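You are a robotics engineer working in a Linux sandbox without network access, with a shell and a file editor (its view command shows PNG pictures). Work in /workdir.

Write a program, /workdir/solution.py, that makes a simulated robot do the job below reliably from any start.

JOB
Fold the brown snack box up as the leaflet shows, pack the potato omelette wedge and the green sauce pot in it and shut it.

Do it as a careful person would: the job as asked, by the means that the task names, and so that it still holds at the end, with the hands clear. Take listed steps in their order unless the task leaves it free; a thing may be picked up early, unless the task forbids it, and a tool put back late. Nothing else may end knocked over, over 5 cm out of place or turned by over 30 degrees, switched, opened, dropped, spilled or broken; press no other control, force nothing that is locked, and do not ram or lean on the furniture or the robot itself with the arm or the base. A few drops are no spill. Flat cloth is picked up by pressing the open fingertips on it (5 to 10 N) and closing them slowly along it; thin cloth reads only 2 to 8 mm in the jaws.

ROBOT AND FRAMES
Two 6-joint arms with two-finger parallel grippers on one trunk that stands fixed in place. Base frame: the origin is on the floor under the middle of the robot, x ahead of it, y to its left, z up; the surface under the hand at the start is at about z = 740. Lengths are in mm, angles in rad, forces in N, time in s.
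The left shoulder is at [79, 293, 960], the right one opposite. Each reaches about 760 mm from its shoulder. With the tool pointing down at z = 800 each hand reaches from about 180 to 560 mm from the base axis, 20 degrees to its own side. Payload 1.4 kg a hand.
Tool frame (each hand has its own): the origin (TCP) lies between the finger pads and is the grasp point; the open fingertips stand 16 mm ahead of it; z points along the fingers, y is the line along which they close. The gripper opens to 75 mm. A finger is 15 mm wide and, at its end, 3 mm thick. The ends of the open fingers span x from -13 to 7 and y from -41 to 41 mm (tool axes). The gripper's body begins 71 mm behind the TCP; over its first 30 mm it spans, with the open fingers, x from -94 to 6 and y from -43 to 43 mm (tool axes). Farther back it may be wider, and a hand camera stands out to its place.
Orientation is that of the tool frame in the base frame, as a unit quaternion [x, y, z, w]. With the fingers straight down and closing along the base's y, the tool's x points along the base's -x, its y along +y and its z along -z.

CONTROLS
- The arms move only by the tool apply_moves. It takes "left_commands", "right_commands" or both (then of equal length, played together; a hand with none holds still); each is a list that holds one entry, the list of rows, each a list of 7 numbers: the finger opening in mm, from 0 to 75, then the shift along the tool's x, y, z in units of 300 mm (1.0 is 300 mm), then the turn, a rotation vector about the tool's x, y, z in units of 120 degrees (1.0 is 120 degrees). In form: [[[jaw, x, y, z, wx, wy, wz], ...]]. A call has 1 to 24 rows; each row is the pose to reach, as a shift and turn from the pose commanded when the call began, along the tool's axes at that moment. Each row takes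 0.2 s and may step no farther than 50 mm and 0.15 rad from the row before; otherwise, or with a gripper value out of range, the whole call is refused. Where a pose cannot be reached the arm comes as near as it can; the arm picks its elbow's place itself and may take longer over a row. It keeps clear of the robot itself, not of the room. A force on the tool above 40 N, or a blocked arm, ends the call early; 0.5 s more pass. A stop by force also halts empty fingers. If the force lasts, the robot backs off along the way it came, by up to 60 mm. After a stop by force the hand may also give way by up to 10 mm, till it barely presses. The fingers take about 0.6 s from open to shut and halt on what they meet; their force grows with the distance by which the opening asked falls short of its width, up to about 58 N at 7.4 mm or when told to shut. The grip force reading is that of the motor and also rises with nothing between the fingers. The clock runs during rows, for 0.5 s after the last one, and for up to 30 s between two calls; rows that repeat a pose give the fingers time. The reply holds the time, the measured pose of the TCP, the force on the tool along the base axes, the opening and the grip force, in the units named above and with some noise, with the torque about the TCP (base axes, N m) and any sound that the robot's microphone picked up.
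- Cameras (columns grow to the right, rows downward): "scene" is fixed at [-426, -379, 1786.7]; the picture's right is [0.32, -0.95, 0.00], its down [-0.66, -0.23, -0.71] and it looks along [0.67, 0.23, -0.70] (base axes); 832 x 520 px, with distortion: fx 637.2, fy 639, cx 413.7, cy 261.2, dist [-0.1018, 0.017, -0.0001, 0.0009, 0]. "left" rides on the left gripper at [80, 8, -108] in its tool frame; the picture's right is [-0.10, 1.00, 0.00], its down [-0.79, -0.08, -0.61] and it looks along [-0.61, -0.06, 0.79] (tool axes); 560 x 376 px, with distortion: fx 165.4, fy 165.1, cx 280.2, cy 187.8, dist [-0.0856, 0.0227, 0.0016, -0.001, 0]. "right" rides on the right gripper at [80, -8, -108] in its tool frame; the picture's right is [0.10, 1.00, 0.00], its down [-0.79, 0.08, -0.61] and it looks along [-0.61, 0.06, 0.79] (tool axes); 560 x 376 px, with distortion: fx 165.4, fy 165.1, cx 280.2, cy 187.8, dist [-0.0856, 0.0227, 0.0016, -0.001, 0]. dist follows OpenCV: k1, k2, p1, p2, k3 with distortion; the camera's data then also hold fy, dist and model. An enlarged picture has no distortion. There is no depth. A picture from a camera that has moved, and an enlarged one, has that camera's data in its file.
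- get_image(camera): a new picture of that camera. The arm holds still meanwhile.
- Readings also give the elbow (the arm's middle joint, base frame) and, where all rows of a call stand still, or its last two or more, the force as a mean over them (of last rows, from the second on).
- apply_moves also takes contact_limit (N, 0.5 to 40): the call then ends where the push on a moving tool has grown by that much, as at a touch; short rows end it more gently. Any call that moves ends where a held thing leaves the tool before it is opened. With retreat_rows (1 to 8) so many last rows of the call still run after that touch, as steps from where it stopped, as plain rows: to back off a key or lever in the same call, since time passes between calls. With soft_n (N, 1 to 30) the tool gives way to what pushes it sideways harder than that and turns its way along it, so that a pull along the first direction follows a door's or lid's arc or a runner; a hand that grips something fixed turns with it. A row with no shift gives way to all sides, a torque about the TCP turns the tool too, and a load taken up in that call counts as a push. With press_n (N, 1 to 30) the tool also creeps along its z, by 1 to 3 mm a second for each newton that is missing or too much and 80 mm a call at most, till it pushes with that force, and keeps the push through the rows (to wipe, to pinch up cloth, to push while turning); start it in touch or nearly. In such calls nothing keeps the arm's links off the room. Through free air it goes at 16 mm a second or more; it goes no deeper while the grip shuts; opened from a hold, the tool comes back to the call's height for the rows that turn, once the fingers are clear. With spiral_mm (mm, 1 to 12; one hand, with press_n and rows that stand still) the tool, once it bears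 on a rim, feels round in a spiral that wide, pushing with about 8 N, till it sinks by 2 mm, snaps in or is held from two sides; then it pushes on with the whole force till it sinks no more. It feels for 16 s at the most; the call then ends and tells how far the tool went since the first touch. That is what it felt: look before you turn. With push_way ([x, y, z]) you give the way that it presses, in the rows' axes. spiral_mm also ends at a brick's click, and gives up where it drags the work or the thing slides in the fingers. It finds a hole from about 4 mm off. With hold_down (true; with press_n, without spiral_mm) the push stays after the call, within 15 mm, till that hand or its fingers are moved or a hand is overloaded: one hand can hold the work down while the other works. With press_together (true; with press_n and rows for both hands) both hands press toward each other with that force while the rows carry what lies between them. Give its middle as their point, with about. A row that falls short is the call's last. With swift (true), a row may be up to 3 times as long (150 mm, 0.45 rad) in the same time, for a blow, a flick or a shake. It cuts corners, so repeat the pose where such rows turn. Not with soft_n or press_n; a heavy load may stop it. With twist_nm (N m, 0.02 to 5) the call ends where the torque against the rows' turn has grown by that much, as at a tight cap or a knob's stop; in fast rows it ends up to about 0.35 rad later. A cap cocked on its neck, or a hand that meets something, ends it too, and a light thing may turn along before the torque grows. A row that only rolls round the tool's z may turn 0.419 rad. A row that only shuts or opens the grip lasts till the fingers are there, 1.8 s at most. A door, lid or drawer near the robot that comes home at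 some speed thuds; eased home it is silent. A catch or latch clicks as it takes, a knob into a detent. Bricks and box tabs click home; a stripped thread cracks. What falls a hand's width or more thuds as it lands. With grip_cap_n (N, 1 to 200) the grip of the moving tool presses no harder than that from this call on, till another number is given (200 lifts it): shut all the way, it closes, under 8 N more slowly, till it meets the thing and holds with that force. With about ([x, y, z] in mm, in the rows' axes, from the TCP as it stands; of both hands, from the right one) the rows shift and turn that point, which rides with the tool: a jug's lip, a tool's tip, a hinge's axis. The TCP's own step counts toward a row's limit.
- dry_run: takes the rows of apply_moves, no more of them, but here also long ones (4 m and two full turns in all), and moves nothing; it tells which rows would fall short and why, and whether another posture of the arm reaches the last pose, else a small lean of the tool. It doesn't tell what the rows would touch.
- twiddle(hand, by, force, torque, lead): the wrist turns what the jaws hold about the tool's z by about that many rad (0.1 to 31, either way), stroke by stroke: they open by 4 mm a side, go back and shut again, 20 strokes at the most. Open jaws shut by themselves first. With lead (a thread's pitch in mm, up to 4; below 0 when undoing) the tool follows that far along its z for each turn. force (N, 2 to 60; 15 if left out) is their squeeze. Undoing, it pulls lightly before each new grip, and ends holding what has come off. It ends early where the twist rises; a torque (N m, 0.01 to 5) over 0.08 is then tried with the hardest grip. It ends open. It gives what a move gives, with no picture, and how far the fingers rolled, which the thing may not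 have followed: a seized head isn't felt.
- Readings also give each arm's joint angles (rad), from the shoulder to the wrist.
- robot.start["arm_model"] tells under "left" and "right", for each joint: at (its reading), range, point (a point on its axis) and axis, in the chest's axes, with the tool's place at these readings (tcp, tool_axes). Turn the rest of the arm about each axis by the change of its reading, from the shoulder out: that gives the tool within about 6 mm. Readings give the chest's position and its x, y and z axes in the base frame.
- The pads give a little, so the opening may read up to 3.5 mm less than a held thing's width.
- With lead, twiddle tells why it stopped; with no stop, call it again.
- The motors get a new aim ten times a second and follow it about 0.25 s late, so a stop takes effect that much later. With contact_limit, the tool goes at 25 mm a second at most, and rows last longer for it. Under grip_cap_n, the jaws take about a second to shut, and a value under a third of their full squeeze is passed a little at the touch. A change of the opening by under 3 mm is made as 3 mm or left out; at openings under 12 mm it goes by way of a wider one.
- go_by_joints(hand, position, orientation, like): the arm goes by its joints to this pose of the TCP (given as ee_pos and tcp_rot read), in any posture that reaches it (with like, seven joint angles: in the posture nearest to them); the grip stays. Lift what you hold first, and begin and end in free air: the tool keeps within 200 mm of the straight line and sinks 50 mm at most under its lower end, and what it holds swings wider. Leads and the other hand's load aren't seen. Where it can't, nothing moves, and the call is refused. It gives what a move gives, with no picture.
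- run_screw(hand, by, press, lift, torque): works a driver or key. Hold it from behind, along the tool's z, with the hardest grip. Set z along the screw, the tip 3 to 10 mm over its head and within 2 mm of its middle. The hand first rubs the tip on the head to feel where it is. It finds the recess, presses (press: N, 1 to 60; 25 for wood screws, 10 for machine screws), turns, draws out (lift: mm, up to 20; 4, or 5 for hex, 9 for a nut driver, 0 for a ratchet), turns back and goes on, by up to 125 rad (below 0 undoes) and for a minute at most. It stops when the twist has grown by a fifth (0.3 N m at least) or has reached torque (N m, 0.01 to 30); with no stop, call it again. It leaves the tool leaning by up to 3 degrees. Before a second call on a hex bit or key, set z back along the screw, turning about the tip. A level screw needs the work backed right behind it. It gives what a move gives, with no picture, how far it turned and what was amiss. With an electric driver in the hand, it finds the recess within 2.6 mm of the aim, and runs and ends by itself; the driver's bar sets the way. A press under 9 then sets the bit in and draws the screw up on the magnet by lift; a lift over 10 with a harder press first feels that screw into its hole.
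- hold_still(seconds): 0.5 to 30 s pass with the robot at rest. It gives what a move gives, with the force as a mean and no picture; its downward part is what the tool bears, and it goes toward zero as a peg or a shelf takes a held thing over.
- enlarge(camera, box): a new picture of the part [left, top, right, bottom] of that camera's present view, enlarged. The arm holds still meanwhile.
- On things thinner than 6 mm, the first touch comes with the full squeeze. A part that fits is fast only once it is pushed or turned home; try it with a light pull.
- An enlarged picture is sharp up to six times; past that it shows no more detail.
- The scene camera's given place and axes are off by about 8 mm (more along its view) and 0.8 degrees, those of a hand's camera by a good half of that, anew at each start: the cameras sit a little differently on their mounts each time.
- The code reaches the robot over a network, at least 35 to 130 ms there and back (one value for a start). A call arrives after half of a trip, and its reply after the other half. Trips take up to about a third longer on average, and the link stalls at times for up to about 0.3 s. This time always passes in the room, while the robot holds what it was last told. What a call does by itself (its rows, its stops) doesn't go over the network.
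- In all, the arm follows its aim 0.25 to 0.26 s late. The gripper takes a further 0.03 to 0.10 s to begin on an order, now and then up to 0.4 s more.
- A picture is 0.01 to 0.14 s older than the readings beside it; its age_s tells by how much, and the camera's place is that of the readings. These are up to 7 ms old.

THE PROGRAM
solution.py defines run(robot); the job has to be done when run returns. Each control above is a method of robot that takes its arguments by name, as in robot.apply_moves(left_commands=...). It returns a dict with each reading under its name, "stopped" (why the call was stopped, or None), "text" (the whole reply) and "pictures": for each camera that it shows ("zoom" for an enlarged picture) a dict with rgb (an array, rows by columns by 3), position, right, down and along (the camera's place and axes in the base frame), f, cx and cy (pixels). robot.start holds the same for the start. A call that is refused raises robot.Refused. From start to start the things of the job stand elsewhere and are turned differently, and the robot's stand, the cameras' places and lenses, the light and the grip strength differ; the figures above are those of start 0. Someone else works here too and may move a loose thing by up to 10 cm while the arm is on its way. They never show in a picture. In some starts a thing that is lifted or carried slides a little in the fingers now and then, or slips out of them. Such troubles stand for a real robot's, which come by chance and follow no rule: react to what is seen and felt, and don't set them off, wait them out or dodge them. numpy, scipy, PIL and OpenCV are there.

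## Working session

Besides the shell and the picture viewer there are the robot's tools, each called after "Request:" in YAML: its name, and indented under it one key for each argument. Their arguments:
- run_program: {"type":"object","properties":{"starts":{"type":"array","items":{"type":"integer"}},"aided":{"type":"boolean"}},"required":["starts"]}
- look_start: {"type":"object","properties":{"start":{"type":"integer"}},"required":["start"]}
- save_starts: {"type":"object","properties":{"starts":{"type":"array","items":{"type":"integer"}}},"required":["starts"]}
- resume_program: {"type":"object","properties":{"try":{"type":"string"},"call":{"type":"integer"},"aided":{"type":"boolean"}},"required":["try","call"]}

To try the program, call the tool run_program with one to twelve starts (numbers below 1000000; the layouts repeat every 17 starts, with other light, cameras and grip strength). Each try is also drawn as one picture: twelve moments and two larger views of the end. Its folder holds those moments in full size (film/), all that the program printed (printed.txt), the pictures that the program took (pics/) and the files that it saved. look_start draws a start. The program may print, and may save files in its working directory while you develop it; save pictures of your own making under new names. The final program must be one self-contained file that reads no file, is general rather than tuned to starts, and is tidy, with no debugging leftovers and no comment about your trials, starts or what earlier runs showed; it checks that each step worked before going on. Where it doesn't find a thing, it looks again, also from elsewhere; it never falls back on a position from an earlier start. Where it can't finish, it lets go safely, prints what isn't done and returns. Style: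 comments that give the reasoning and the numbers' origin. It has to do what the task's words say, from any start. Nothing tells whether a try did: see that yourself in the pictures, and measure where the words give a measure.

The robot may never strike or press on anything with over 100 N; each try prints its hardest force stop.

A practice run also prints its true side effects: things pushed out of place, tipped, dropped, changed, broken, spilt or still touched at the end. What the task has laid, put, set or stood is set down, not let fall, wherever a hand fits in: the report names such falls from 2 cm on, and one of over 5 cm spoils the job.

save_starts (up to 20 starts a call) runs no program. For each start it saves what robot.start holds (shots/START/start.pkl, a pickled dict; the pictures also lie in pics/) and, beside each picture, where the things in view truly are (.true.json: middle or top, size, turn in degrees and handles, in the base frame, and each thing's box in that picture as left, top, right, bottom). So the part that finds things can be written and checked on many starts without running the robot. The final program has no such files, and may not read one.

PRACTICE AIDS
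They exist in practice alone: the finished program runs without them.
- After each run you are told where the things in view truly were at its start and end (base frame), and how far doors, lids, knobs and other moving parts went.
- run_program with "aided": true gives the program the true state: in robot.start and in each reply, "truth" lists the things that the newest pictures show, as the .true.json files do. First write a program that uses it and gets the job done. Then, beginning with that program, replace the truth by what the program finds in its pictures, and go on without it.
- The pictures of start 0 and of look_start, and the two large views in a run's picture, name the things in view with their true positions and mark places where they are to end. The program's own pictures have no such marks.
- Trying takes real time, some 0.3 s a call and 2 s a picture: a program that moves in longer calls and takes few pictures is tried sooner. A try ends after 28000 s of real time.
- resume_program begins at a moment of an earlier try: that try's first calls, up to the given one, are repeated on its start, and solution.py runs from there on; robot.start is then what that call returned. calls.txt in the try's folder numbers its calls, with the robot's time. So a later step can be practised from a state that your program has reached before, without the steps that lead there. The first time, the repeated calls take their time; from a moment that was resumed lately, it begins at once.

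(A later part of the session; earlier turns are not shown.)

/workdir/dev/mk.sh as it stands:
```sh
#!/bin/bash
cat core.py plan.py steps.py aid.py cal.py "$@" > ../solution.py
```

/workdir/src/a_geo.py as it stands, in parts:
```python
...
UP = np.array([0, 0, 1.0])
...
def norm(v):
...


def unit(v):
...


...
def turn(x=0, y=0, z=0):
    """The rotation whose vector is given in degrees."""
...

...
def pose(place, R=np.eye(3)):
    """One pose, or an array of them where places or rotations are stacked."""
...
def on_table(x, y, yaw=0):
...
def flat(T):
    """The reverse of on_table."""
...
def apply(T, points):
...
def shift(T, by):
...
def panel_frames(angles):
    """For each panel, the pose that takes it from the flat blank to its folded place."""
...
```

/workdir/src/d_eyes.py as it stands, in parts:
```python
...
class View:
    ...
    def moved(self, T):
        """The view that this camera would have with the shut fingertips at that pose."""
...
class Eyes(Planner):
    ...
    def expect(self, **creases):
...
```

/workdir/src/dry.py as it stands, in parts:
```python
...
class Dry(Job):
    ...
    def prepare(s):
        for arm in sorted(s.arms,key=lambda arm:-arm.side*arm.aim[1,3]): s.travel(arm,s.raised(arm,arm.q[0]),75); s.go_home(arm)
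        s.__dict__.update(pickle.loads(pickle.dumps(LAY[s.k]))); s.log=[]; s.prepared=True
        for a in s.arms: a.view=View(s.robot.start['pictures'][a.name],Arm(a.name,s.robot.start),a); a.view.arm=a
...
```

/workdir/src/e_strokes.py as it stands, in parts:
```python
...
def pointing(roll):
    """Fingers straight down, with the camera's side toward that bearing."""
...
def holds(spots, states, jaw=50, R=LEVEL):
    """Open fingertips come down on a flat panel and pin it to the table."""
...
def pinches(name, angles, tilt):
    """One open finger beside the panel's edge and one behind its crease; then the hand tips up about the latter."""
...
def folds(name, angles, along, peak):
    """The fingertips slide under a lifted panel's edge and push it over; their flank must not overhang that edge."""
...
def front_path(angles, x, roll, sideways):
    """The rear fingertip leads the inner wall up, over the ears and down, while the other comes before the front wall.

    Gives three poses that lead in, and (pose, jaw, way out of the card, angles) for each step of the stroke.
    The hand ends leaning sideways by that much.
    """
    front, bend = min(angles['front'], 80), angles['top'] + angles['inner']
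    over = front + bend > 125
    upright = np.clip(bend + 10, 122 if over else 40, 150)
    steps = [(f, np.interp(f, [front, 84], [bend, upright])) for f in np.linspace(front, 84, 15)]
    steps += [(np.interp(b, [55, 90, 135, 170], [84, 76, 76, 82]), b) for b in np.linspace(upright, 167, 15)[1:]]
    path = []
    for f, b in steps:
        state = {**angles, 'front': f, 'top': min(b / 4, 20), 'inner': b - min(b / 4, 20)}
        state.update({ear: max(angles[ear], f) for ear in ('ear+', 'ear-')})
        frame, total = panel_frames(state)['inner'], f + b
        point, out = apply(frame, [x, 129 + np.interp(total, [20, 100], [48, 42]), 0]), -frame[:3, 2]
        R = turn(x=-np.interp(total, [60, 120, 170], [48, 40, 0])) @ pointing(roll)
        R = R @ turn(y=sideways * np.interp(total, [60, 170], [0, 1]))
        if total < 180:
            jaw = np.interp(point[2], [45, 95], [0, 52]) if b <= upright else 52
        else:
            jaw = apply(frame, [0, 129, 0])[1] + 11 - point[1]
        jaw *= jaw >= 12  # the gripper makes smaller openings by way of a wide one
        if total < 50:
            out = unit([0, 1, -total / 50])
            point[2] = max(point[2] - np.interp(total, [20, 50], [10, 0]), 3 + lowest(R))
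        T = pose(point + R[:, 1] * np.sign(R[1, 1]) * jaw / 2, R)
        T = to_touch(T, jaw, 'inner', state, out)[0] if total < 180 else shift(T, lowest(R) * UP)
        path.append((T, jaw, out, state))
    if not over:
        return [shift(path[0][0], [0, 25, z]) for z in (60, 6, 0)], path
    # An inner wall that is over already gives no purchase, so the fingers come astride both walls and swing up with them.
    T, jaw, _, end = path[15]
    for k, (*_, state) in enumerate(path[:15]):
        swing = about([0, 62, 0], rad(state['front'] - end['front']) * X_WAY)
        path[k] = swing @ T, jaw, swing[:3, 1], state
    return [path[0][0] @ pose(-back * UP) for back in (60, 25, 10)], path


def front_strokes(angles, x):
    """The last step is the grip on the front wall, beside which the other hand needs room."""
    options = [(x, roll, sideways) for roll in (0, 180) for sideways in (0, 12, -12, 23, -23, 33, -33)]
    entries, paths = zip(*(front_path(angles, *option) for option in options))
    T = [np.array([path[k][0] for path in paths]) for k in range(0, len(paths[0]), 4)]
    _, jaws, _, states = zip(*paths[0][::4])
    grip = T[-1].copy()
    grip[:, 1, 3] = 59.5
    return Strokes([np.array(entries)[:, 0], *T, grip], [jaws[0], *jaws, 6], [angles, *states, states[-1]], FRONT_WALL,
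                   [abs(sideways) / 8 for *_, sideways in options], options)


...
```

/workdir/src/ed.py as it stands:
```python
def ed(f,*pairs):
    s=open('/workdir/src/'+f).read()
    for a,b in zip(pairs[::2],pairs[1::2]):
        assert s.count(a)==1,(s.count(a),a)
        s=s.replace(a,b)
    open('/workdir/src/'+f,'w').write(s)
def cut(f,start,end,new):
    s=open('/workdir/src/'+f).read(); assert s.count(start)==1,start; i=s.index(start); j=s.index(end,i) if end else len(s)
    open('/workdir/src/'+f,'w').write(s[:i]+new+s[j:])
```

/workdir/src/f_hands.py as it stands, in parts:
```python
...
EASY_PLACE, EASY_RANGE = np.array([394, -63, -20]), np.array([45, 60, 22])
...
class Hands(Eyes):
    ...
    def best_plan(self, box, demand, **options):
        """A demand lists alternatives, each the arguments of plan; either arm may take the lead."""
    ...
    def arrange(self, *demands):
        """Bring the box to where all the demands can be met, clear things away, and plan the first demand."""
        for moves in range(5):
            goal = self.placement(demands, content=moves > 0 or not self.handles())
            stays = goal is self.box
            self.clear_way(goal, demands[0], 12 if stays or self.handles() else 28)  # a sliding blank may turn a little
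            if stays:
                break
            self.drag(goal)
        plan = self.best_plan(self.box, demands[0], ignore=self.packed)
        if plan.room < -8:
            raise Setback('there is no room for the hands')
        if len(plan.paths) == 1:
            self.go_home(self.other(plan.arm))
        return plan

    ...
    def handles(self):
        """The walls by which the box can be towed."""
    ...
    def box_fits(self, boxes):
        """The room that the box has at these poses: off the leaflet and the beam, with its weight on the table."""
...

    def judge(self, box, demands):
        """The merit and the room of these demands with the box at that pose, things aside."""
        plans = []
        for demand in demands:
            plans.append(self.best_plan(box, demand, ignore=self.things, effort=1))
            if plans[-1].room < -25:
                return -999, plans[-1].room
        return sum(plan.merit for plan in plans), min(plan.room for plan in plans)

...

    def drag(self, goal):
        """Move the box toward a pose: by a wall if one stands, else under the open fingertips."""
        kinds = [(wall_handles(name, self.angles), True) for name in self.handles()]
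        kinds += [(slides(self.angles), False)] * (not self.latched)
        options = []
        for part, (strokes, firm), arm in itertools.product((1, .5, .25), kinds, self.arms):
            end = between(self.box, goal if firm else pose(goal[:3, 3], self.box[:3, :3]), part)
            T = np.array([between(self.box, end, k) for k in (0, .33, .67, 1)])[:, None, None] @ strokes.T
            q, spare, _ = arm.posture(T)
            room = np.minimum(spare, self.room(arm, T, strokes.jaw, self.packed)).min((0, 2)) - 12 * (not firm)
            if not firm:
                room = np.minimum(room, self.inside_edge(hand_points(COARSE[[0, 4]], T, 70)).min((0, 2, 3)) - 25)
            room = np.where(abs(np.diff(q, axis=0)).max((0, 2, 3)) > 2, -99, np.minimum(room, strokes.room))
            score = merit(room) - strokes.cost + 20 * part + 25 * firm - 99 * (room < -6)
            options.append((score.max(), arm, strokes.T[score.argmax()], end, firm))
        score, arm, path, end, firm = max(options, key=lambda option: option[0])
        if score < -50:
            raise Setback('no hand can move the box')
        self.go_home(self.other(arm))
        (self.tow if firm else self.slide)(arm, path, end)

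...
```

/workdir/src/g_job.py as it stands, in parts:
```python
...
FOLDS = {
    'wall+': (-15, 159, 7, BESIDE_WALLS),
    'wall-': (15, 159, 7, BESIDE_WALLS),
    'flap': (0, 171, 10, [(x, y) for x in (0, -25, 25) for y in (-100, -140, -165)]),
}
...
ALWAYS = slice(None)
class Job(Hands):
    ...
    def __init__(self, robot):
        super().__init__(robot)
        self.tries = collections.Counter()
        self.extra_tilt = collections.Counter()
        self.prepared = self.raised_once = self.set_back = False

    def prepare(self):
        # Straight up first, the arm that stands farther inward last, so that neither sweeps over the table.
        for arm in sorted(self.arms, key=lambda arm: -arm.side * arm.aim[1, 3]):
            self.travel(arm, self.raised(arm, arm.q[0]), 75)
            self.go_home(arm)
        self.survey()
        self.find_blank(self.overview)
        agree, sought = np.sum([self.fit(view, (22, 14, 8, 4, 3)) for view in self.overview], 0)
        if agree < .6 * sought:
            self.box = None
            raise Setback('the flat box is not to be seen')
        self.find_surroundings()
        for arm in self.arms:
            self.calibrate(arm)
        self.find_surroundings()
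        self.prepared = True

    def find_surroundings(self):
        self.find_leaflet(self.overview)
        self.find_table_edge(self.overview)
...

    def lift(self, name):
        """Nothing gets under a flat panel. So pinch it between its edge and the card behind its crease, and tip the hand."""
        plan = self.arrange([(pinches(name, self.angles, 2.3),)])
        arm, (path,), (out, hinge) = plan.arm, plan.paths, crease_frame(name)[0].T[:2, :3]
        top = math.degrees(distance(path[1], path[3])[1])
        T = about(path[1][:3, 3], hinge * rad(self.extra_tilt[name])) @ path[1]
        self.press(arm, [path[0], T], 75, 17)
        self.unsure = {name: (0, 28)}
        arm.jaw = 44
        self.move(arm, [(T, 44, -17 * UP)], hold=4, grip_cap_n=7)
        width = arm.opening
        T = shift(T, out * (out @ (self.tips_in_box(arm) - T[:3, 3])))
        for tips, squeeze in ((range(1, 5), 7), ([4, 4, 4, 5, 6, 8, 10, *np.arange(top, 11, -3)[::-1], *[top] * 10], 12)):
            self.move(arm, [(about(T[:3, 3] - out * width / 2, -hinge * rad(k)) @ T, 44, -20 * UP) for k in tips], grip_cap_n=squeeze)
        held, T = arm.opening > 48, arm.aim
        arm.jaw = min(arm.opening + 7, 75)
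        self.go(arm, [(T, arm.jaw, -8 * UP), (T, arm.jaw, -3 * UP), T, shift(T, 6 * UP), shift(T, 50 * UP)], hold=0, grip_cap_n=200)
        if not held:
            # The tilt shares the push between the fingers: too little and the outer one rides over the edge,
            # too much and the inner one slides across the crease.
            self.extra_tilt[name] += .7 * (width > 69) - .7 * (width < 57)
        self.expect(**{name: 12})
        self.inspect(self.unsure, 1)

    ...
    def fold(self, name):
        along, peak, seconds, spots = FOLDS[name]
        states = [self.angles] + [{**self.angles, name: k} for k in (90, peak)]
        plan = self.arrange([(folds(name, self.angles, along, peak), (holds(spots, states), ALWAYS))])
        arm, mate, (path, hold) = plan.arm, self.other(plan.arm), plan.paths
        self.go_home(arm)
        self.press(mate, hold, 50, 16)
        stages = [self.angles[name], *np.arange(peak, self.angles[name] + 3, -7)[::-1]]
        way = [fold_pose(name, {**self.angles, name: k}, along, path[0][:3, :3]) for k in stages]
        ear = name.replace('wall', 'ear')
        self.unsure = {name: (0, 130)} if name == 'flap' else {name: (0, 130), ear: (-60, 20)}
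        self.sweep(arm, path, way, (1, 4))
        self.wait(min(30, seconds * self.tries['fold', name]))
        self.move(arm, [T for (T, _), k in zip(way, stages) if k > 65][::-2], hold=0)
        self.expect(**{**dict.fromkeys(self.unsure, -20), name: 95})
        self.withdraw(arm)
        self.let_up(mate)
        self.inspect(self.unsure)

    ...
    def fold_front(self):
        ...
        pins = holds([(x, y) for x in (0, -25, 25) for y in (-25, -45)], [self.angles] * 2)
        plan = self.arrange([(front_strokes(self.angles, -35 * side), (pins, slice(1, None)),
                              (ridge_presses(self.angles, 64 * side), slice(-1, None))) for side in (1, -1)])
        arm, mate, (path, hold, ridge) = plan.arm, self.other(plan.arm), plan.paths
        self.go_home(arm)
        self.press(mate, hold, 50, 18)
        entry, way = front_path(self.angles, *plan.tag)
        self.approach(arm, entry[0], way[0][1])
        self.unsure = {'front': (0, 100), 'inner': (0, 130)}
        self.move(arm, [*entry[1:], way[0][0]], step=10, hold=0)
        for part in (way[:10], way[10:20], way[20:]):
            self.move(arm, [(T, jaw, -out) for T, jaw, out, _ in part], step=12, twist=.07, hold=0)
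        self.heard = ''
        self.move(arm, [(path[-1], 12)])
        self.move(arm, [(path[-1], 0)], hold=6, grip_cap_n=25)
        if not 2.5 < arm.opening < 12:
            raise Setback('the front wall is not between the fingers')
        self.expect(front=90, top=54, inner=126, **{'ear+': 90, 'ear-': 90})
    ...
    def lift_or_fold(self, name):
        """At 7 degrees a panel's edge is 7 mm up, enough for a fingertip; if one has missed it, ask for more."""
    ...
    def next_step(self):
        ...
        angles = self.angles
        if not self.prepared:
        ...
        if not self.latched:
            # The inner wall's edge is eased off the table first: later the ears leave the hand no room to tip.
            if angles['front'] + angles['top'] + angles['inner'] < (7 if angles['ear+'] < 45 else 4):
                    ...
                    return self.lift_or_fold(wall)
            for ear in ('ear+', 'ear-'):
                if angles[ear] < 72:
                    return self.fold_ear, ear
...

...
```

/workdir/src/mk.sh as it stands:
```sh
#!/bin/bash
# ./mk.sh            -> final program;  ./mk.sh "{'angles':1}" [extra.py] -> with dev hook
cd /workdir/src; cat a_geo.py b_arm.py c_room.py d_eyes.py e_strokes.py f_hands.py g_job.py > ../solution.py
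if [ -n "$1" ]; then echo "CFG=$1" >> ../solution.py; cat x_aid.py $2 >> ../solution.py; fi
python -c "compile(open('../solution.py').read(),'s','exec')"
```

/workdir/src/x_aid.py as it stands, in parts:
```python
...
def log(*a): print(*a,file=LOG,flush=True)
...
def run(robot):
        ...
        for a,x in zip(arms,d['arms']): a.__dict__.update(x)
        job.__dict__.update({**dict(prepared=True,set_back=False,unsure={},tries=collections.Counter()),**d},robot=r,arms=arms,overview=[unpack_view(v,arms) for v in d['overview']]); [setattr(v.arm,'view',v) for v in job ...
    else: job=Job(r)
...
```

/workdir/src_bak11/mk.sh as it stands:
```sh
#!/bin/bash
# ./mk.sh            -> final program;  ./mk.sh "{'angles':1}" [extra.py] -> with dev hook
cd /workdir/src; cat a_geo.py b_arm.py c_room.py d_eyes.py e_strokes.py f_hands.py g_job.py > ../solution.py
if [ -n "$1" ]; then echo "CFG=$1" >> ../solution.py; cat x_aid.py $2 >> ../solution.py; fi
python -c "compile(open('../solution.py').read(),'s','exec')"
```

```bash
cd /workdir/src; cat > t.py <<'E'
from ed import *
cut('f_hands.py','    def judge(self','    def drag(self','''    def judge(self, box, first, *later):
        """The merit and the room of demands with the box at that pose, things aside. For later ones it can still be moved."""
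        plans = [self.best_plan(box, first, ignore=self.things, effort=1)]
        if plans[0].room < -25:
            return -999, plans[0].room
        plans += [self.best_plan(box, demand, ignore=self.things, effort=1) for demand in later]
        return plans[0].merit + sum(max(plan.merit, -30) for plan in plans[1:]), min(plan.room for plan in plans)

    def placement(self, demands, content):
        """Where the box should lie, with its merit: where it is if that will do, else as near to the easy place as it may."""
        now = flat(self.box)
        score, room = self.judge(self.box, *demands)
        remote = norm((now - EASY_PLACE) / EASY_RANGE)
        best, enough = (self.box, score - 2 * remote, room), 0
        if room >= 6 and (content or remote < 2.5):
            return best[:2]
        # With no wall to hold it by, the blank can be shifted but not turned.
        yaws = EASY_PLACE[2] + np.arange(-84, 85, 12) if self.handles() else now[2:]
        places = np.array([(*(EASY_PLACE[:2] + (x, y)), yaw) for x in range(-100, 200, 25) for y in range(-210, 240, 30) for yaw in yaws])
        poses = [np.array([on_table(*place) for place in now + (places - now) * part]) for part in (1, .75, .5, .25)]
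        # The way there need be no clearer than where the box lies now.
        good = (self.box_fits(poses[0]) > 0) & (np.min([self.box_fits(T) for T in poses[1:]], 0) > min(self.box_fits(self.box), 0) - 3)
        cost = 2 * norm((places - EASY_PLACE) / EASY_RANGE) + (.5 if self.handles() else 3) * norm((places - now) / EASY_RANGE) + 4
        for k in np.flatnonzero(good)[np.argsort(cost[good])][:260]:
            score, room = self.judge(poses[0][k], *demands)
            if score - cost[k] > best[1]:
                best = poses[0][k], score - cost[k], room
            enough += best[2] >= 6
            if enough > 10:
                break
        return best[:2]

''')
ed('f_hands.py',"goal = self.placement(demands, content=moves > 0 or not self.handles())","goal, _ = self.placement(demands, content=moves > 0 or not self.handles())")
ed('g_job.py','''        self.find_surroundings()
        self.prepared = True
''','''        self.find_surroundings()
        self.choose_first_wall()
        self.prepared = True

    def choose_first_wall(self):
        """Begin with the side wall that needs the least shifting of the blank; once up, it is the handle."""
        self.walls.sort(key=lambda wall: -self.placement(self.lifting(wall), content=True)[1])
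''','''        self.prepared = self.raised_once''','''        self.walls = ['wall+', 'wall-']
        self.prepared = self.raised_once''','''    def lift(self, name):
''','''    def folding(self, name, angles):
        """The demand of fold."""
        along, peak, _, spots = FOLDS[name]
        states = [angles] + [{**angles, name: k} for k in (90, peak)]
        return [(folds(name, angles, along, peak), (holds(spots, states), ALWAYS))]

    def lifting(self, name):
        """The demands of lift and of the fold that follows."""
        later = [self.folding(name, {**self.angles, name: 12})] if name in FOLDS else []
        return [(pinches(name, self.angles, 2.3),)], *later

    def lift(self, name):
''','''plan = self.arrange([(pinches(name, self.angles, 2.3),)])''','''plan = self.arrange(*self.lifting(name))''',
'''        along, peak, seconds, spots = FOLDS[name]
        states = [self.angles] + [{**self.angles, name: k} for k in (90, peak)]
        plan = self.arrange([(folds(name, self.angles, along, peak), (holds(spots, states), ALWAYS))])
''','''        along, peak, seconds, _ = FOLDS[name]
        plan = self.arrange(self.folding(name, self.angles))
''')
cut('g_job.py',"            # The inner wall's edge is eased","            for ear in ('ear+', 'ear-'):\n                if angles[ear] < 72",'''            for wall in self.walls:
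                if angles[wall] < 90 - 2 * self.tries['fold', wall] and angles[wall.replace('wall', 'ear')] < 45:
                    return self.lift_or_fold(wall)
                # The inner wall's edge is eased off the table early: later the ears leave the hand no room to tip.
                if angles['front'] + angles['top'] + angles['inner'] < (7 if angles['ear+'] < 45 else 4):
                    return self.lift, 'inner'
''')
ed('dry.py',"s.log=[]; s.prepared=True","s.log=[]; s.prepared=True; t=time.time(); s.choose_first_wall(); s.log.append(f'({time.time()-t:.0f}s)')")
ed('x_aid.py',"dict(prepared=True,","dict(walls=['wall+','wall-'],prepared=True,")
E
python t.py; export OMP_NUM_THREADS=1; (timeout 560 python dry.py 0 2 4 6 8 10 12 14 16 > /tmp/d1.txt 2>&1 &) ; timeout 560 python dry.py 1 3 5 7 9 11 13 15 > /tmp/d2.txt 2>&1; while pgrep -f dry.py >/dev/null; do sleep 3; done; cat /tmp/d1.txt /tmp/d2.txt | sed 's/calls.*sim//; s/ lower_lid.*//; s/lift/L/g; s/fold/F/g' | cut -c1-400
```

```text
pack wedge: the wedge had to be drawn nearer first
0 OK [400. -16. -41.]  723 cpu 25 
    (1s) pot:L15 Pp[580,232] Ll+:R15 Fl+:R18 Ler:L8 t D[394,-63,-32] Ll-:R15 Fl-:L16 earr+:L17 earr-:L17 t D[319,-63,-32] front:L8 t D[394,-63,-20] Lap:R15 Fap:R20 t D[419,-33,-20] raise_lid:L10 pot:L28 rakew wedge:L44
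2 OK [ 467. -155.    8.]  830 cpu 43 
    (2s) pot:L0 Pp[448,244] D[544,-153,8] Ll-:R17 Fl-:L22 t D[444,-153,4] Ler:R12 t D[444,-123,-8] Ll+:R12 t D[469,-63,-32] Fl+:R21 t D[444,-63,-8] earr+:L17 wedge:L28 Pw[580,232] t D[494,-63,-8] earr-:L17 t D[444,-212,-8] front:L13(13s) t D[444,-92,-8] Lap:R15 Fap:R20 raise_lid:L10 pot:L28 wedge:L44
4 OK [ 395. -249.  -48.]  737 cpu 27 
    (1s) Ll-:R15 Fl-:L19 Ler:R13 pot:L0 Pp[544,208] t D[369,-63,-20] Ll+:R15 Fl+:R15 earr+:L21 earr-:L17 t D[319,-63,-32] front:L8 t D[394,-63,-20] Lap:R15 Fap:R17 t D[419,-33,-20] raise_lid:L10 pot:L15 wedge:R44 Pw[472,136] wedge:L28
  view ['wall-', 'ear-'] 2 [0.47, 4.07]
pack wedge: the wedge had to be drawn nearer first
6 OK [ 429. -130.  -12.]  771 cpu 27 
    (1s) D[394,-123,-12] Ll+:R13 Fl+:R22 t D[394,-93,-20] Ler:R9 t D[419,-93,-20] Ll-:R15 Fl-:L19 earr+:L17 earr-:L17 t D[319,-122,-32] front:L7 t D[394,-63,-20] Lap:R15 Fap:R17 t D[419,-33,-20] raise_lid:L10 pot:R50 Pp[532,124] pot:L15 rakew wedge:L44
  view ['wall-', 'ear-'] 2 [0.53, 3.33]
8 OK [ 434. -108.   -3.]  780 cpu 39 
    (1s) pot:L0 Pp[448,244] D[394,-123,-3] Ll+:R15 Fl+:R18 Ler:R8 t D[444,-93,-44] Ll-:R12 Fl-:L9 t D[418,-63,-20] earr+:L17 t D[444,-63,-8] earr-:L13 t D[419,-123,4] front:L13(15s) Lap:R15 Fap:R10 t D[419,-93,-20] raise_lid:L10 pot:L15 wedge:L28
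10 OK [ 412. -144.  -29.]  720 cpu 27 
    (1s) Ll+:R15 Fl+:R18 Ler:R12 pot:L0 Pp[532,208] t D[394,-63,-32] Ll-:R15 Fl-:L16 earr+:L17 earr-:L17 t D[319,-63,-32] front:L8 t D[394,-63,-20] Lap:R15 Fap:R17 t D[419,-33,-20] raise_lid:L10 pot:L15 wedge:L50
12 OK [ 258. -148.  -79.]  740 cpu 25 
    (1s) pot:L0 Pp[508,220] D[344,-63,-79] Ll-:R15 Fl-:L18 t D[369,-33,-20] Ler:L13 Ll+:R15 Fl+:R14 earr+:L21 earr-:L17 t D[319,-63,-32] front:L8 t D[394,-63,-20] Lap:R15 Fap:R20 t D[419,-33,-20] raise_lid:L10 pot:L15 wedge:L36
14 OK [ 398. -208.  -35.]  708 cpu 36 
    (0s) Ll+:R15 Fl+:R20 Ler:R11 t D[394,-63,-32] Ll-:R15 Fl-:L16 earr+:L6 earr-:L17 t D[419,-123,4] front:L2(16s) Lap:R15 Fap:R10 t D[419,-93,-20] raise_lid:L10 pot:L15 wedge:L36
16 OK [448. -51. -15.]  728 cpu 24 
    (0s) wedge:L15 Pw[520,244] Ll-:R17 Fl-:L24 t D[394,-33,-20] Ler:L13 t D[369,-63,-20] Ll+:R15 Fl+:R15 earr+:L21 earr-:L17 t D[319,-63,-32] front:L8 t D[394,-63,-20] Lap:R15 Fap:R19 t D[419,-33,-20] raise_lid:L10 pot:L44 wedge:L15
1 OK [ 303. -105.  -69.]  735 cpu 25 
    (1s) pot:L0 Pp[544,208] Ll+:R15 Fl+:R16 Ler:R13 wedge:L44 Pw[472,184] t D[394,-63,-32] Ll-:R15 Fl-:L16 earr+:L17 earr-:L17 t D[319,-63,-32] front:L3 t D[394,-63,-20] Lap:R15 Fap:R19 t D[419,-33,-20] raise_lid:L10 pot:L15 wedge:L28
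3 OK [342. -60. -61.]  785 cpu 27 
    (1s) pot:L0 Pp[508,220] Ll+:R15 Fl+:R18 wedge:L44 Pw[628,172] t D[369,-93,-20] Ler:R13 t D[394,-63,-32] Ll-:R15 Fl-:L16 earr+:L17 earr-:L17 t D[319,-63,-32] front:L8 t D[394,-63,-20] Lap:R15 Fap:R20 t D[419,-33,-20] raise_lid:L10 pot:L15 wedge:L36
5 OK [ 437. -143.  -75.]  721 cpu 23 
    (0s) Ll-:R15 Fl-:L16 t D[393,-33,-32] Ler:L13 Ll+:R15 Fl+:R15 earr+:L17 t D[394,-63,-20] earr-:L17 t D[319,-123,-32] front:L8 t D[394,-63,-20] Lap:R15 Fap:R19 t D[419,-33,-20] raise_lid:L10 pot:L36 wedge:R50
7 OK [ 391. -200.  -18.]  720 cpu 36 
    (1s) Ll+:R15 Fl+:R17 Ler:R8 pot:L0 Pp[364,256] t D[419,-63,-32] Ll-:R15 Fl-:L24 earr+:L17 earr-:L17 t D[419,-123,4] front:L5(14s) Lap:R15 Fap:R10 t D[419,-93,-20] raise_lid:L10 pot:L15 wedge:L36
9 OK [ 355. -132.  -10.]  749 cpu 26 
    (1s) Ll+:R15 Fl+:R14 Ler:R8 t D[394,-63,-32] Ll-:R15 Fl-:L16 earr+:L17 earr-:L17 pot:L0 Pp[508,220] t D[319,-63,-32] front:L8 t D[394,-63,-20] Lap:R15 Fap:R19 t D[419,-33,-20] raise_lid:L10 pot:L15 wedge:R44 Pw[448,160] wedge:L28
11 OK [ 346. -170.  -29.]  768 cpu 25 
    (1s) pot:L0 Pp[532,208] Ll+:R15 Fl+:R17 Ler:R13 t D[394,-63,-32] Ll-:R15 Fl-:L16 earr+:L10 earr-:L17 t D[319,-63,-32] front:L8 t D[394,-33,-20] Lap:R15 Fap:R20 t D[419,-33,-20] raise_lid:L10 pot:L15 wedge:R36
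13 OK [331. -86. -44.]  726 cpu 24 
    (1s) Ll+:R15 Fl+:R15 Ler:R5 wedge:L28 Pw[544,208] t D[394,-63,-32] Ll-:R15 Fl-:L16 earr+:L17 earr-:L17 t D[319,-63,-32] front:L8 t D[394,-33,-20] Lap:R15 Fap:R19 t D[419,-33,-20] raise_lid:L10 pot:L50 wedge:L28
15 OK [386. -56. -26.]  691 cpu 24 
    (1s) Ll+:R15 Fl+:R16 Ler:L8 t D[394,-63,-32] Ll-:R15 Fl-:L16 earr+:L17 earr-:L17 t D[319,-63,-32] front:L4 t D[394,-63,-20] Lap:R15 Fap:R19 t D[419,-33,-20] raise_lid:L10 pot:R36 wedge:L44
```

```bash
cd /workdir/src; ./mk.sh "{'state':'/workdir/runs/056_start33/state355.pkl','stop':'lift flap'}"
```

```text
(no output)
```

Request:
resume_program:
  try: "056_start33"
  call: 355
  aided: true

```text
start 33: the program ran to its end; ended at 1330 s after 243 calls; force stops 1, the hardest at 40 N; side effects: none; picture: runs/058_start33/film.png
truly, at the start (base frame, mm): brown snack box middle [454.0, -51.0, 741.0], turned 165.0 degrees; potato omelette wedge middle [543.0, 170.0, 752.0], turned -49.0 degrees; brown snack box inside top [454.0, -53.0, 742.0], turned 165.0 degrees; green sauce pot middle [644.0, 100.0, 752.0], turned -161.0 degrees; brown snack box right side wall middle [346.0, -22.0, 741.0], turned to -0.0 degrees (shut 90.0, open 0.0); brown snack box back wall middle [429.0, -141.0, 741.0], turned to -0.0 degrees (shut 90.0, open 0.0); brown snack box lid middle [406.0, -228.0, 741.0], turned to -0.0 degrees (shut 90.0, open 0.0); brown snack box right ear middle [370.0, 64.0, 741.0], turned to -0.0 degrees (shut 90.0, open 0.0); brown snack box front wall middle [479.0, 38.0, 741.0], turned to -0.0 degrees (shut 90.0, open 0.0); brown snack box lid flap middle [383.0, -310.0, 741.0], turned to 0.0 degrees (shut 90.0, open 0.0); brown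 snack box wall top middle [488.0, 71.0, 741.0], turned to -0.0 degrees (shut 90.0, open 0.0); brown snack box left side wall middle [562.0, -81.0, 741.0], turned to -0.0 degrees (shut 90.0, open 0.0); brown snack box inner wall middle [496.0, 102.0, 741.0], turned to -0.0 degrees (shut 90.0, open 0.0); brown snack box left ear middle [585.0, 5.0, 741.0], turned to -0.0 degrees (shut 90.0, open 0.0); leaflet middle [599.0, -357.0, 873.0], turned -139.0 degrees
truly, at the end (base frame, mm): brown snack box middle [400.0, -53.0, 741.0], turned 112.0 degrees; potato omelette wedge middle [569.0, 188.0, 752.0], turned -76.0 degrees; brown snack box inside top [399.0, -54.0, 742.0], turned 112.0 degrees; green sauce pot middle [644.0, 100.0, 752.0], turned -161.0 degrees; brown snack box left side wall middle [431.0, -128.0, 772.0], turned to 90.7 degrees (shut 90.0, open 0.0); brown snack box lid middle [231.0, -123.0, 741.0], turned to 0.0 degrees (shut 90.0, open 0.0); leaflet middle [599.0, -357.0, 873.0], turned -139.0 degrees; brown snack box lid flap middle [153.0, -155.0, 741.0], turned to 0.0 degrees (shut 90.0, open 0.0); brown snack box back wall middle [314.0, -89.0, 741.0], turned to -0.0 degrees (shut 90.0, open 0.0); brown snack box left ear middle [474.0, -79.0, 771.0], turned to 91.6 degrees (shut 90.0, open 0.0); brown snack box right side wall middle [370.0, 21.0, 772.0], turned to 90.3 degrees (shut 90.0, open 0.0); brown snack box inner wall middle [474.0, -23.0, 804.0], turned to 75.4 degrees (shut 90.0, open 0.0); brown snack box right ear middle [434.0, 16.0, 772.0], turned to 93.7 degrees (shut 90.0, open 0.0); brown snack box wall top middle [499.0, -13.0, 788.0], turned to 31.1 degrees (shut 90.0, open 0.0); brown snack box front wall middle [478.0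, -22.0, 763.0], turned to 45.3 degrees (shut 90.0, open 0.0)
truly, parts that move: brown snack box right side wall turns from 90 (shut) to 0 (open) degrees: -0 at the start, -0 to 155.7 on the way, 90.3 at the end; brown snack box back wall turns from 90 (shut) to 0 (open) degrees: -0 at the start, -0.8 to 0.4 on the way, -0 at the end; brown snack box lid turns from 90 (shut) to 0 (open) degrees: -0 at the start, -0.1 to 0.2 on the way, 0 at the end; brown snack box right ear turns from 90 (shut) to 0 (open) degrees: -0 at the start, -37.7 to 161.6 on the way, 93.7 at the end; brown snack box front wall turns from 90 (shut) to 0 (open) degrees: -0 at the start, -0.1 to 90.5 on the way, 45.3 at the end; brown snack box lid flap turns from 90 (shut) to 0 (open) degrees: 0 at the start, 0 to 0.1 on the way, 0 at the end; brown snack box wall top turns from 90 (shut) to 0 (open) degrees: -0 at the start, -0.5 to 55.4 on the way, 31.1 at the end; brown snack box left side wall turns from 90 (shut) to 0 (open) degrees: -0 at the start, -0.1 to 154 on the way, 90.7 at the end
fold_front: the front wall is not between the fingers
fold_front: the front wall is not between the fingers
fold_front: the front wall is not between the fingers
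fold_front: the front wall is not between the fingers
fold_front: the front wall is not between the fingers
fold_front: the front wall is not between the fingers
Not done: the box is not folded up, the pot is not packed, the wedge is not packed, the lid is not shut
t1330 n598 F_front,!,F_front,!,F_front,!,F_front,!,F_front,!,F_front,!,F_front
```

```bash
cd /workdir; ./lg 058_start33 355 430 170 | cut -c1-170 | head -50
```

```text
== 355 t787 fold_front | wall+=90 wall-=89 ear+=89 ear-=90 front=52 top=54 inner=52
 357 see [] 1 121/129 [403.6 -46 -18.3] [408 -46 -18] {'top': '54/31', 'inner': '52/76'} 
 358 grip_wall l [-83 -32 32] err [-1 3 -5] jaw 8 | wall+=89 wall-=90 ear+=89 ear-=90 front=52 top=31 inner=76 [408 -46 -18]
 359 tow l [-85 23 34] err [-1 2 -3] jaw 1 | wall-=89 [395 -61 -67 t1]
 360 let_go l [-83 -31 33] err [-3 1 -4] jaw 30 | [395 -60 -67]
 361 withdraw l [-83 -31 116] err [-1 0 -1] jaw 30 | [395 -60 -67]
 362 see [] 1 120/130 [390.1 -59.9 -67.7] [395 -60 -67] {'top': '54/31', 'inner': '52/75'} 
 plan left room 7 cpu 11 z[0.5 -0.3 -0.8]x[-0.8 -0.2 -0.5] z[0.2 0.2 -1 ]x[0.7 0.7 0.3] z[-0.3 0.3 -0.9]x[0 -0.9 -0.3]
 367 see [] 1 168/177 [390.1 -59.7 -67.7] [395 -60 -67] {'top': '54/31', 'inner': '52/75'} 
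 368 press r [24 -54 -3] err [-1 -9 -6] jaw 50 | [395 -60 -67]
 370 see [] 1 195/218 [389.2 -61.6 -67.8] [395 -60 -67] {'top': '53/31', 'inner': '52/75'} 
 371 fold_front l [-36 83 55] err [-1 -2 6] jaw 50 | ear+=90 ear-=92 top=33 inner=84 [395 -60 -67]
 372 fold_front l [-32 74 65] err [3 9 11] jaw 50 | ear+=96 ear-=98 front=55 [395 -60 -67]
 373 fold_front l [-31 71 66] err [4 8 20] jaw 47 | ear+=99 ear-=101 [395 -61 -67]
 374 fold_front l [-24 71 64] err [11 4 32] jaw 26 | ear+=96 ear-=98 [395 -61 -67]
 375 fold_front l [-22 69 63] err [13 10 32] jaw 12 | ear+=91 ear-=93 front=52 [395 -61 -67]
 376 fold_front l [-22 69 62] err [13 9 31] jaw 0 | wall+=90 wall-=90 ear+=88 ear-=92 front=48 inner=85 [395 -61 -68]
 RECOVER
 377 let_go l [-21 76 62] err [14 16 31] jaw 16 | [395 -61 -68]
 378 withdraw l [-40 89 106] err [-1 0 0] jaw 16 | top=31 inner=75 [395 -61 -68]
 379 let_go r [25 -47 2] err [1 -3 -1] jaw 74 | [395 -61 -68]
 380 withdraw r [59 -89 58] err [1 -1 -2] jaw 74 | [395 -61 -68]
 397 see ['front', 'inner'] 6 1219/1255 [389.3 -60.9 -67.7] [395 -61 -68] {'top': '54/31', 'inner': '54/75'} 
 397 pot 0.65 [636 100 0] (array([644., 100., 752]), -161)
 397 wedge 0.53 [556 176 -75] (array([569., 188., 752]), -76)
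 402 see ['front', 'inner'] 2 441/486 [390.6 -60.7 -67.7] [395 -61 -68] {'top': '54/31', 'inner': '53/75'} 
== 402 t898 fold_front | wall+=92 wall-=91 ear+=89 ear-=90 front=48 top=54 inner=53 back=-1 lid=1
 plan left room 8 cpu 0 z[0.5 -0.4 -0.7]x[-0.8 -0.3 -0.5] z[0.2 0.2 -1 ]x[0.7 0.7 0.3] z[-0.3 0.3 -0.9]x[0 -0.9 -0.3]
 406 see [] 1 161/176 [389.6 -59.7 -67.7] [395 -61 -68] {'top': '54/31', 'inner': '53/75'} 
 407 press r [23 -51 -2] err [-2 -6 -5] jaw 50 | [395 -61 -68]
 409 see [] 1 200/220 [389.3 -61.3 -67.8] [395 -61 -68] {'top': '54/31', 'inner': '53/75'} 
 410 fold_front l [-36 88 52] err [-1 1 4] jaw 50 | top=33 inner=85 [395 -61 -68]
 411 fold_front l [-30 75 66] err [5 9 11] jaw 50 | ear+=97 ear-=100 front=50 [395 -61 -68]
 412 fold_front l [-28 73 66] err [7 9 21] jaw 47 | ear+=100 ear-=102 [395 -61 -68]
 413 fold_front l [-22 74 63] err [13 7 32] jaw 26 | ear+=97 ear-=100 [395 -61 -68]
 414 fold_front l [-20 75 62] err [15 15 31] jaw 12 | ear+=90 ear-=94 front=46 [395 -61 -68]
 415 fold_front l [-20 73 60] err [15 14 29] jaw 1 | ear+=88 front=43 inner=87 [395 -61 -68]
 RECOVER
 416 let_go l [-20 80 61] err [15 20 30] jaw 17 | ear+=92 ear-=95 [395 -61 -68]
 417 withdraw l [-62 70 105] err [0 -0 -1] jaw 17 | front=45 top=31 inner=75 [395 -61 -68]
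 418 let_go r [23 -46 2] err [-1 -2 -1] jaw 75 | [397 -58 -68]
 419 withdraw r [58 -89 59] err [-1 -0 -0] jaw 75 | [397 -58 -68]
```

```bash
cd /workdir/src; cat > t.py <<'E'
from ed import *
cut('e_strokes.py',"    over = front + bend > 125","    path = []\n    for f, b in steps",'''    over, upright = front + bend > 125, np.clip(bend + 10, 40, 150)
    steps = [(f, np.interp(f, [front, 84], [bend, bend if over else upright])) for f in np.linspace(front, 88 if over else 84, 15)]
    steps += [(np.interp(b, [55, 90, 135, 170], [86, 86, 86, 82] if over else [84, 76, 76, 82]), b)
              for b in np.linspace(upright, 167, 15)[1:]]
''')
cut('e_strokes.py',"        path.append((T, jaw, out, state))\n    if not over","def front_strokes",'''        if over and b <= upright:
            # An inner wall that is over already would jam on the ears, so the front fingertip alone raises the front wall.
            frame, R, jaw = panel_frames(state)['front'], turn(x=f - 95) @ pointing(roll) @ turn(y=sideways), 52
            T, out = pose(apply(frame, [x, 110, -2]) - R[:, 1] * np.sign(R[1, 1]) * jaw / 2, R), -2.5 * frame[:3, 2]
        path.append((T, jaw, out, state))
    T, _, out, _ = path[0]
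    if over:
        return [shift(T @ pose(-back * UP), 8 * unit(out)) for back in (60, 25, 0)], path
    return [shift(T, [0, 25, z]) for z in (60, 6, 0)], path


''')
ed('g_job.py',"""        self.unsure = {'front': (0, 100), 'inner': (0, 130)}
""","""        self.unsure = {'front': (0, 100), 'inner': (0, 130)}
""")
E
python t.py; cat > x_fix.py <<'E'
_fin=finish
def finish(s):
    s.expect(top=31,inner=76); s.tries['fold_front',]=5; _fin(s)
E
./mk.sh "{'state':'/workdir/runs/056_start33/state355.pkl','stop':'lift flap'}" x_fix.py
```

```text
(no output)
```

Request:
resume_program:
  try: "056_start33"
  call: 355
  aided: true

```text
start 33: the program ran to its end; ended at 924 s after 51 calls; force stops 0; side effects: none; picture: runs/059_start33/film.png
truly, at the start (base frame, mm): brown snack box middle [454.0, -51.0, 741.0], turned 165.0 degrees; potato omelette wedge middle [543.0, 170.0, 752.0], turned -49.0 degrees; brown snack box inside top [454.0, -53.0, 742.0], turned 165.0 degrees; green sauce pot middle [644.0, 100.0, 752.0], turned -161.0 degrees; brown snack box right side wall middle [346.0, -22.0, 741.0], turned to -0.0 degrees (shut 90.0, open 0.0); brown snack box back wall middle [429.0, -141.0, 741.0], turned to -0.0 degrees (shut 90.0, open 0.0); brown snack box lid middle [406.0, -228.0, 741.0], turned to -0.0 degrees (shut 90.0, open 0.0); brown snack box right ear middle [370.0, 64.0, 741.0], turned to -0.0 degrees (shut 90.0, open 0.0); brown snack box front wall middle [479.0, 38.0, 741.0], turned to -0.0 degrees (shut 90.0, open 0.0); brown snack box lid flap middle [383.0, -310.0, 741.0], turned to 0.0 degrees (shut 90.0, open 0.0); brown snack box wall top middle [488.0, 71.0, 741.0], turned to -0.0 degrees (shut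 90.0, open 0.0); brown snack box left side wall middle [562.0, -81.0, 741.0], turned to -0.0 degrees (shut 90.0, open 0.0); brown snack box inner wall middle [496.0, 102.0, 741.0], turned to -0.0 degrees (shut 90.0, open 0.0); brown snack box left ear middle [585.0, 5.0, 741.0], turned to -0.0 degrees (shut 90.0, open 0.0); leaflet middle [599.0, -357.0, 873.0], turned -139.0 degrees
truly, at the end (base frame, mm): brown snack box middle [373.0, 29.0, 741.0], turned 124.0 degrees; potato omelette wedge middle [569.0, 188.0, 752.0], turned -76.0 degrees; brown snack box inside top [372.0, 28.0, 742.0], turned 124.0 degrees; green sauce pot middle [644.0, 100.0, 752.0], turned -161.0 degrees; brown snack box right side wall middle [328.0, 96.0, 772.0], turned to 89.7 degrees (shut 90.0, open 0.0); brown snack box wall top middle [423.0, 63.0, 803.0], turned to 90.7 degrees (shut 90.0, open 0.0); leaflet middle [599.0, -357.0, 873.0], turned -139.0 degrees; brown snack box front wall middle [425.0, 64.0, 772.0], turned to 89.6 degrees (shut 90.0, open 0.0); brown snack box inner wall middle [421.0, 61.0, 772.0], turned to 88.7 degrees (shut 90.0, open 0.0); brown snack box lid flap middle [152.0, -121.0, 741.0], turned to 0.0 degrees (shut 90.0, open 0.0); brown snack box lid middle [222.0, -74.0, 741.0], turned to 0.1 degrees (shut 90.0, open 0.0); brown snack box left side wall middle [419.0, -38.0, 772.0], turned to 89.7 degrees (shut 90.0, open 0.0); brown snack box back wall middle [296.0, -23.0, 741.0], turned to -0.1 degrees (shut 90.0, open 0.0)
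truly, parts that move: brown snack box right side wall turns from 90 (shut) to 0 (open) degrees: -0 at the start, -0 to 89.7 on the way, 89.7 at the end; brown snack box back wall turns from 90 (shut) to 0 (open) degrees: -0 at the start, -0.6 to -0 on the way, -0.1 at the end; brown snack box lid turns from 90 (shut) to 0 (open) degrees: -0 at the start, -0 to 0.1 on the way, 0.1 at the end; brown snack box right ear turns from 90 (shut) to 0 (open) degrees: -0 at the start, -0 to 90 on the way, 89.6 at the end; brown snack box front wall turns from 90 (shut) to 0 (open) degrees: -0 at the start, -0 to 90.4 on the way, 89.6 at the end; brown snack box lid flap turns from 90 (shut) to 0 (open) degrees: 0 at the start, 0 to 0 on the way, 0 at the end; brown snack box wall top turns from 90 (shut) to 0 (open) degrees: -0 at the start, -0 to 92.1 on the way, 90.7 at the end; brown snack box left side wall turns from 90 (shut) to 0 (open) degrees: -0 at the start, -0 to 89.7 on the way, 89.7 at the end
Not done: the box is not folded up, the pot is not packed, the wedge is not packed
t924 n406 F_front,Lflap,Lflap,Lflap
```

```bash
cd /workdir; ./lg 059_start33 355 430 170 | cut -c1-170 | head -50
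```

```text
== 355 t787 fold_front | wall+=90 wall-=89 ear+=89 ear-=90 front=52 top=31 inner=76
 357 see [] 1 142/158 [402.7 -47.5 -18.3] [408 -46 -18] 
 358 grip_wall l [-83 -10 34] err [-1 0 -3] jaw 1 | wall+=89 wall-=88 ear+=89 ear-=90 front=52 top=31 inner=76 [407 -46 -18]
 359 tow l [-126 102 35] err [0 -0 -2] jaw 1 | [375 28 -55]
 360 let_go l [-83 -10 35] err [-1 -0 -2] jaw 30 | [375 29 -56]
 361 withdraw l [-82 20 111] err [-1 -0 0] jaw 30 | [375 29 -56]
 362 see [] 1 228/246 [369.4 28.3 -55.7] [375 29 -56] 
 plan left room 5 cpu 22 z[0.5 -0.6 -0.6]x[-0.8 -0.4 -0.4] z[0.2 0.2 -1 ]x[0.7 0.7 0.3] z[-0.3 0.3 -0.9]x[0 -0.9 -0.3]
 367 see [] 1 162/178 [368.5 28.5 -55.8] [375 29 -56] 
 368 press r [23 -55 -4] err [-2 -10 -7] jaw 50 | [375 29 -56]
 370 see [] 1 176/213 [370.4 27.9 -56.1] [375 29 -56] 
 371 fold_front l [-37 72 50] err [-2 -3 -4] jaw 52 | front=54 top=32 inner=82 [375 29 -56]
 372 fold_front l [-37 41 55] err [-2 -11 -0] jaw 52 | front=84 top=31 inner=76 [375 29 -56]
 373 fold_front l [-36 48 43] err [-1 -6 -1] jaw 42 | wall-=90 front=85 top=28 inner=101 [375 29 -56]
 374 fold_front l [-37 65 29] err [-2 -2 -2] jaw 25 | ear+=90 front=90 top=46 inner=128 [375 29 -56]
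 375 fold_front l [-37 56 29] err [-2 -4 -2] jaw 12 | top=47 inner=123 [375 29 -56]
 376 fold_front l [-36 58 29] err [-1 -2 -2] jaw 6 | top=53 inner=126 [375 29 -56]
 377 let_up r [23 -52 10] err [-1 -5 -1] jaw 50 | [375 29 -56]
 378 withdraw r [40 -74 84] err [3 -1 -2] jaw 50 | [374 29 -56]
 381 see [] 1 109/115 [366.7 27.8 -56 ] [374 29 -56] 
 382 press_ridge r [64 57 67] err [-0 -1 0] jaw 0 | [374 29 -56]
 383 press_ridge l [-35 61 29] err [-2 -2 -2] jaw 6 | top=54 inner=125 [374 29 -56]
 384 press_ridge r [64 55 63] err [-0 -3 -4] jaw 0 | [373 29 -56]
 385 press_ridge r [64 55 62] err [-0 -5 -5] jaw 0 | [373 29 -56]
 386 press_ridge r [65 54 61] err [1 -6 -6] jaw 0 | [373 29 -56]
 387 press_ridge r [65 54 60] err [1 -7 -7] jaw 0 | top=55 inner=124 [373 29 -56]
 388 press_ridge r [65 53 59] err [1 -9 -8] jaw 0 | [373 29 -56]
 389 press_ridge r [65 52 57] err [1 -11 -10] jaw 0 | top=57 inner=122 [373 29 -56]
 ! 390 None heard: click, click
 390 press_ridge r [65 49 53] err [1 -15 -14] jaw 0 | top=92 inner=89 [373 29 -56]
 391 press_ridge r [63 55 62] err [-1 -9 -5] jaw 0 | [373 29 -56]
 392 press_ridge l [-35 60 29] err [-2 -2 -2] jaw 6 | [374 29 -56]
 393 press_ridge r [63 63 108] err [-1 -1 -4] jaw 0 | [374 29 -56]
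 395 let_go l [-35 60 29] err [-2 -2 -2] jaw 40 | top=91 [373 29 -56]
 396 withdraw l [-58 51 103] err [2 1 -2] jaw 40 | [373 29 -56]
 402 see ['front'] 2 218/240 [368.6 28 -56.2] [373 29 -56] 
== 402 t913 lift flap | wall+=90 wall-=90 ear+=90 ear-=90 front=90 top=88 inner=92
 403 let_go r [-31 88 129] err [-1 -1 2] jaw 16 | [373 29 -56]
 404 withdraw r [20 59 180] err [2 1 -4] jaw 16 | [373 29 -56]
== 406 t924 lift flap | wall+=90 wall-=90 ear+=90 ear-=90 front=90 top=88 inner=92
== 406 t924 lift flap | wall+=90 wall-=90 ear+=90 ear-=90 front=90 top=88 inner=92
```

```bash
cd /workdir/src; ./mk.sh "{}"; free -m | head -2; df -h /workdir | tail -1
```

```text
               total        used        free      shared  buff/cache   available
Mem:            3984         358        3570          13         285        3625
/dev/vda        252G  4.0G   78G   5% /
```

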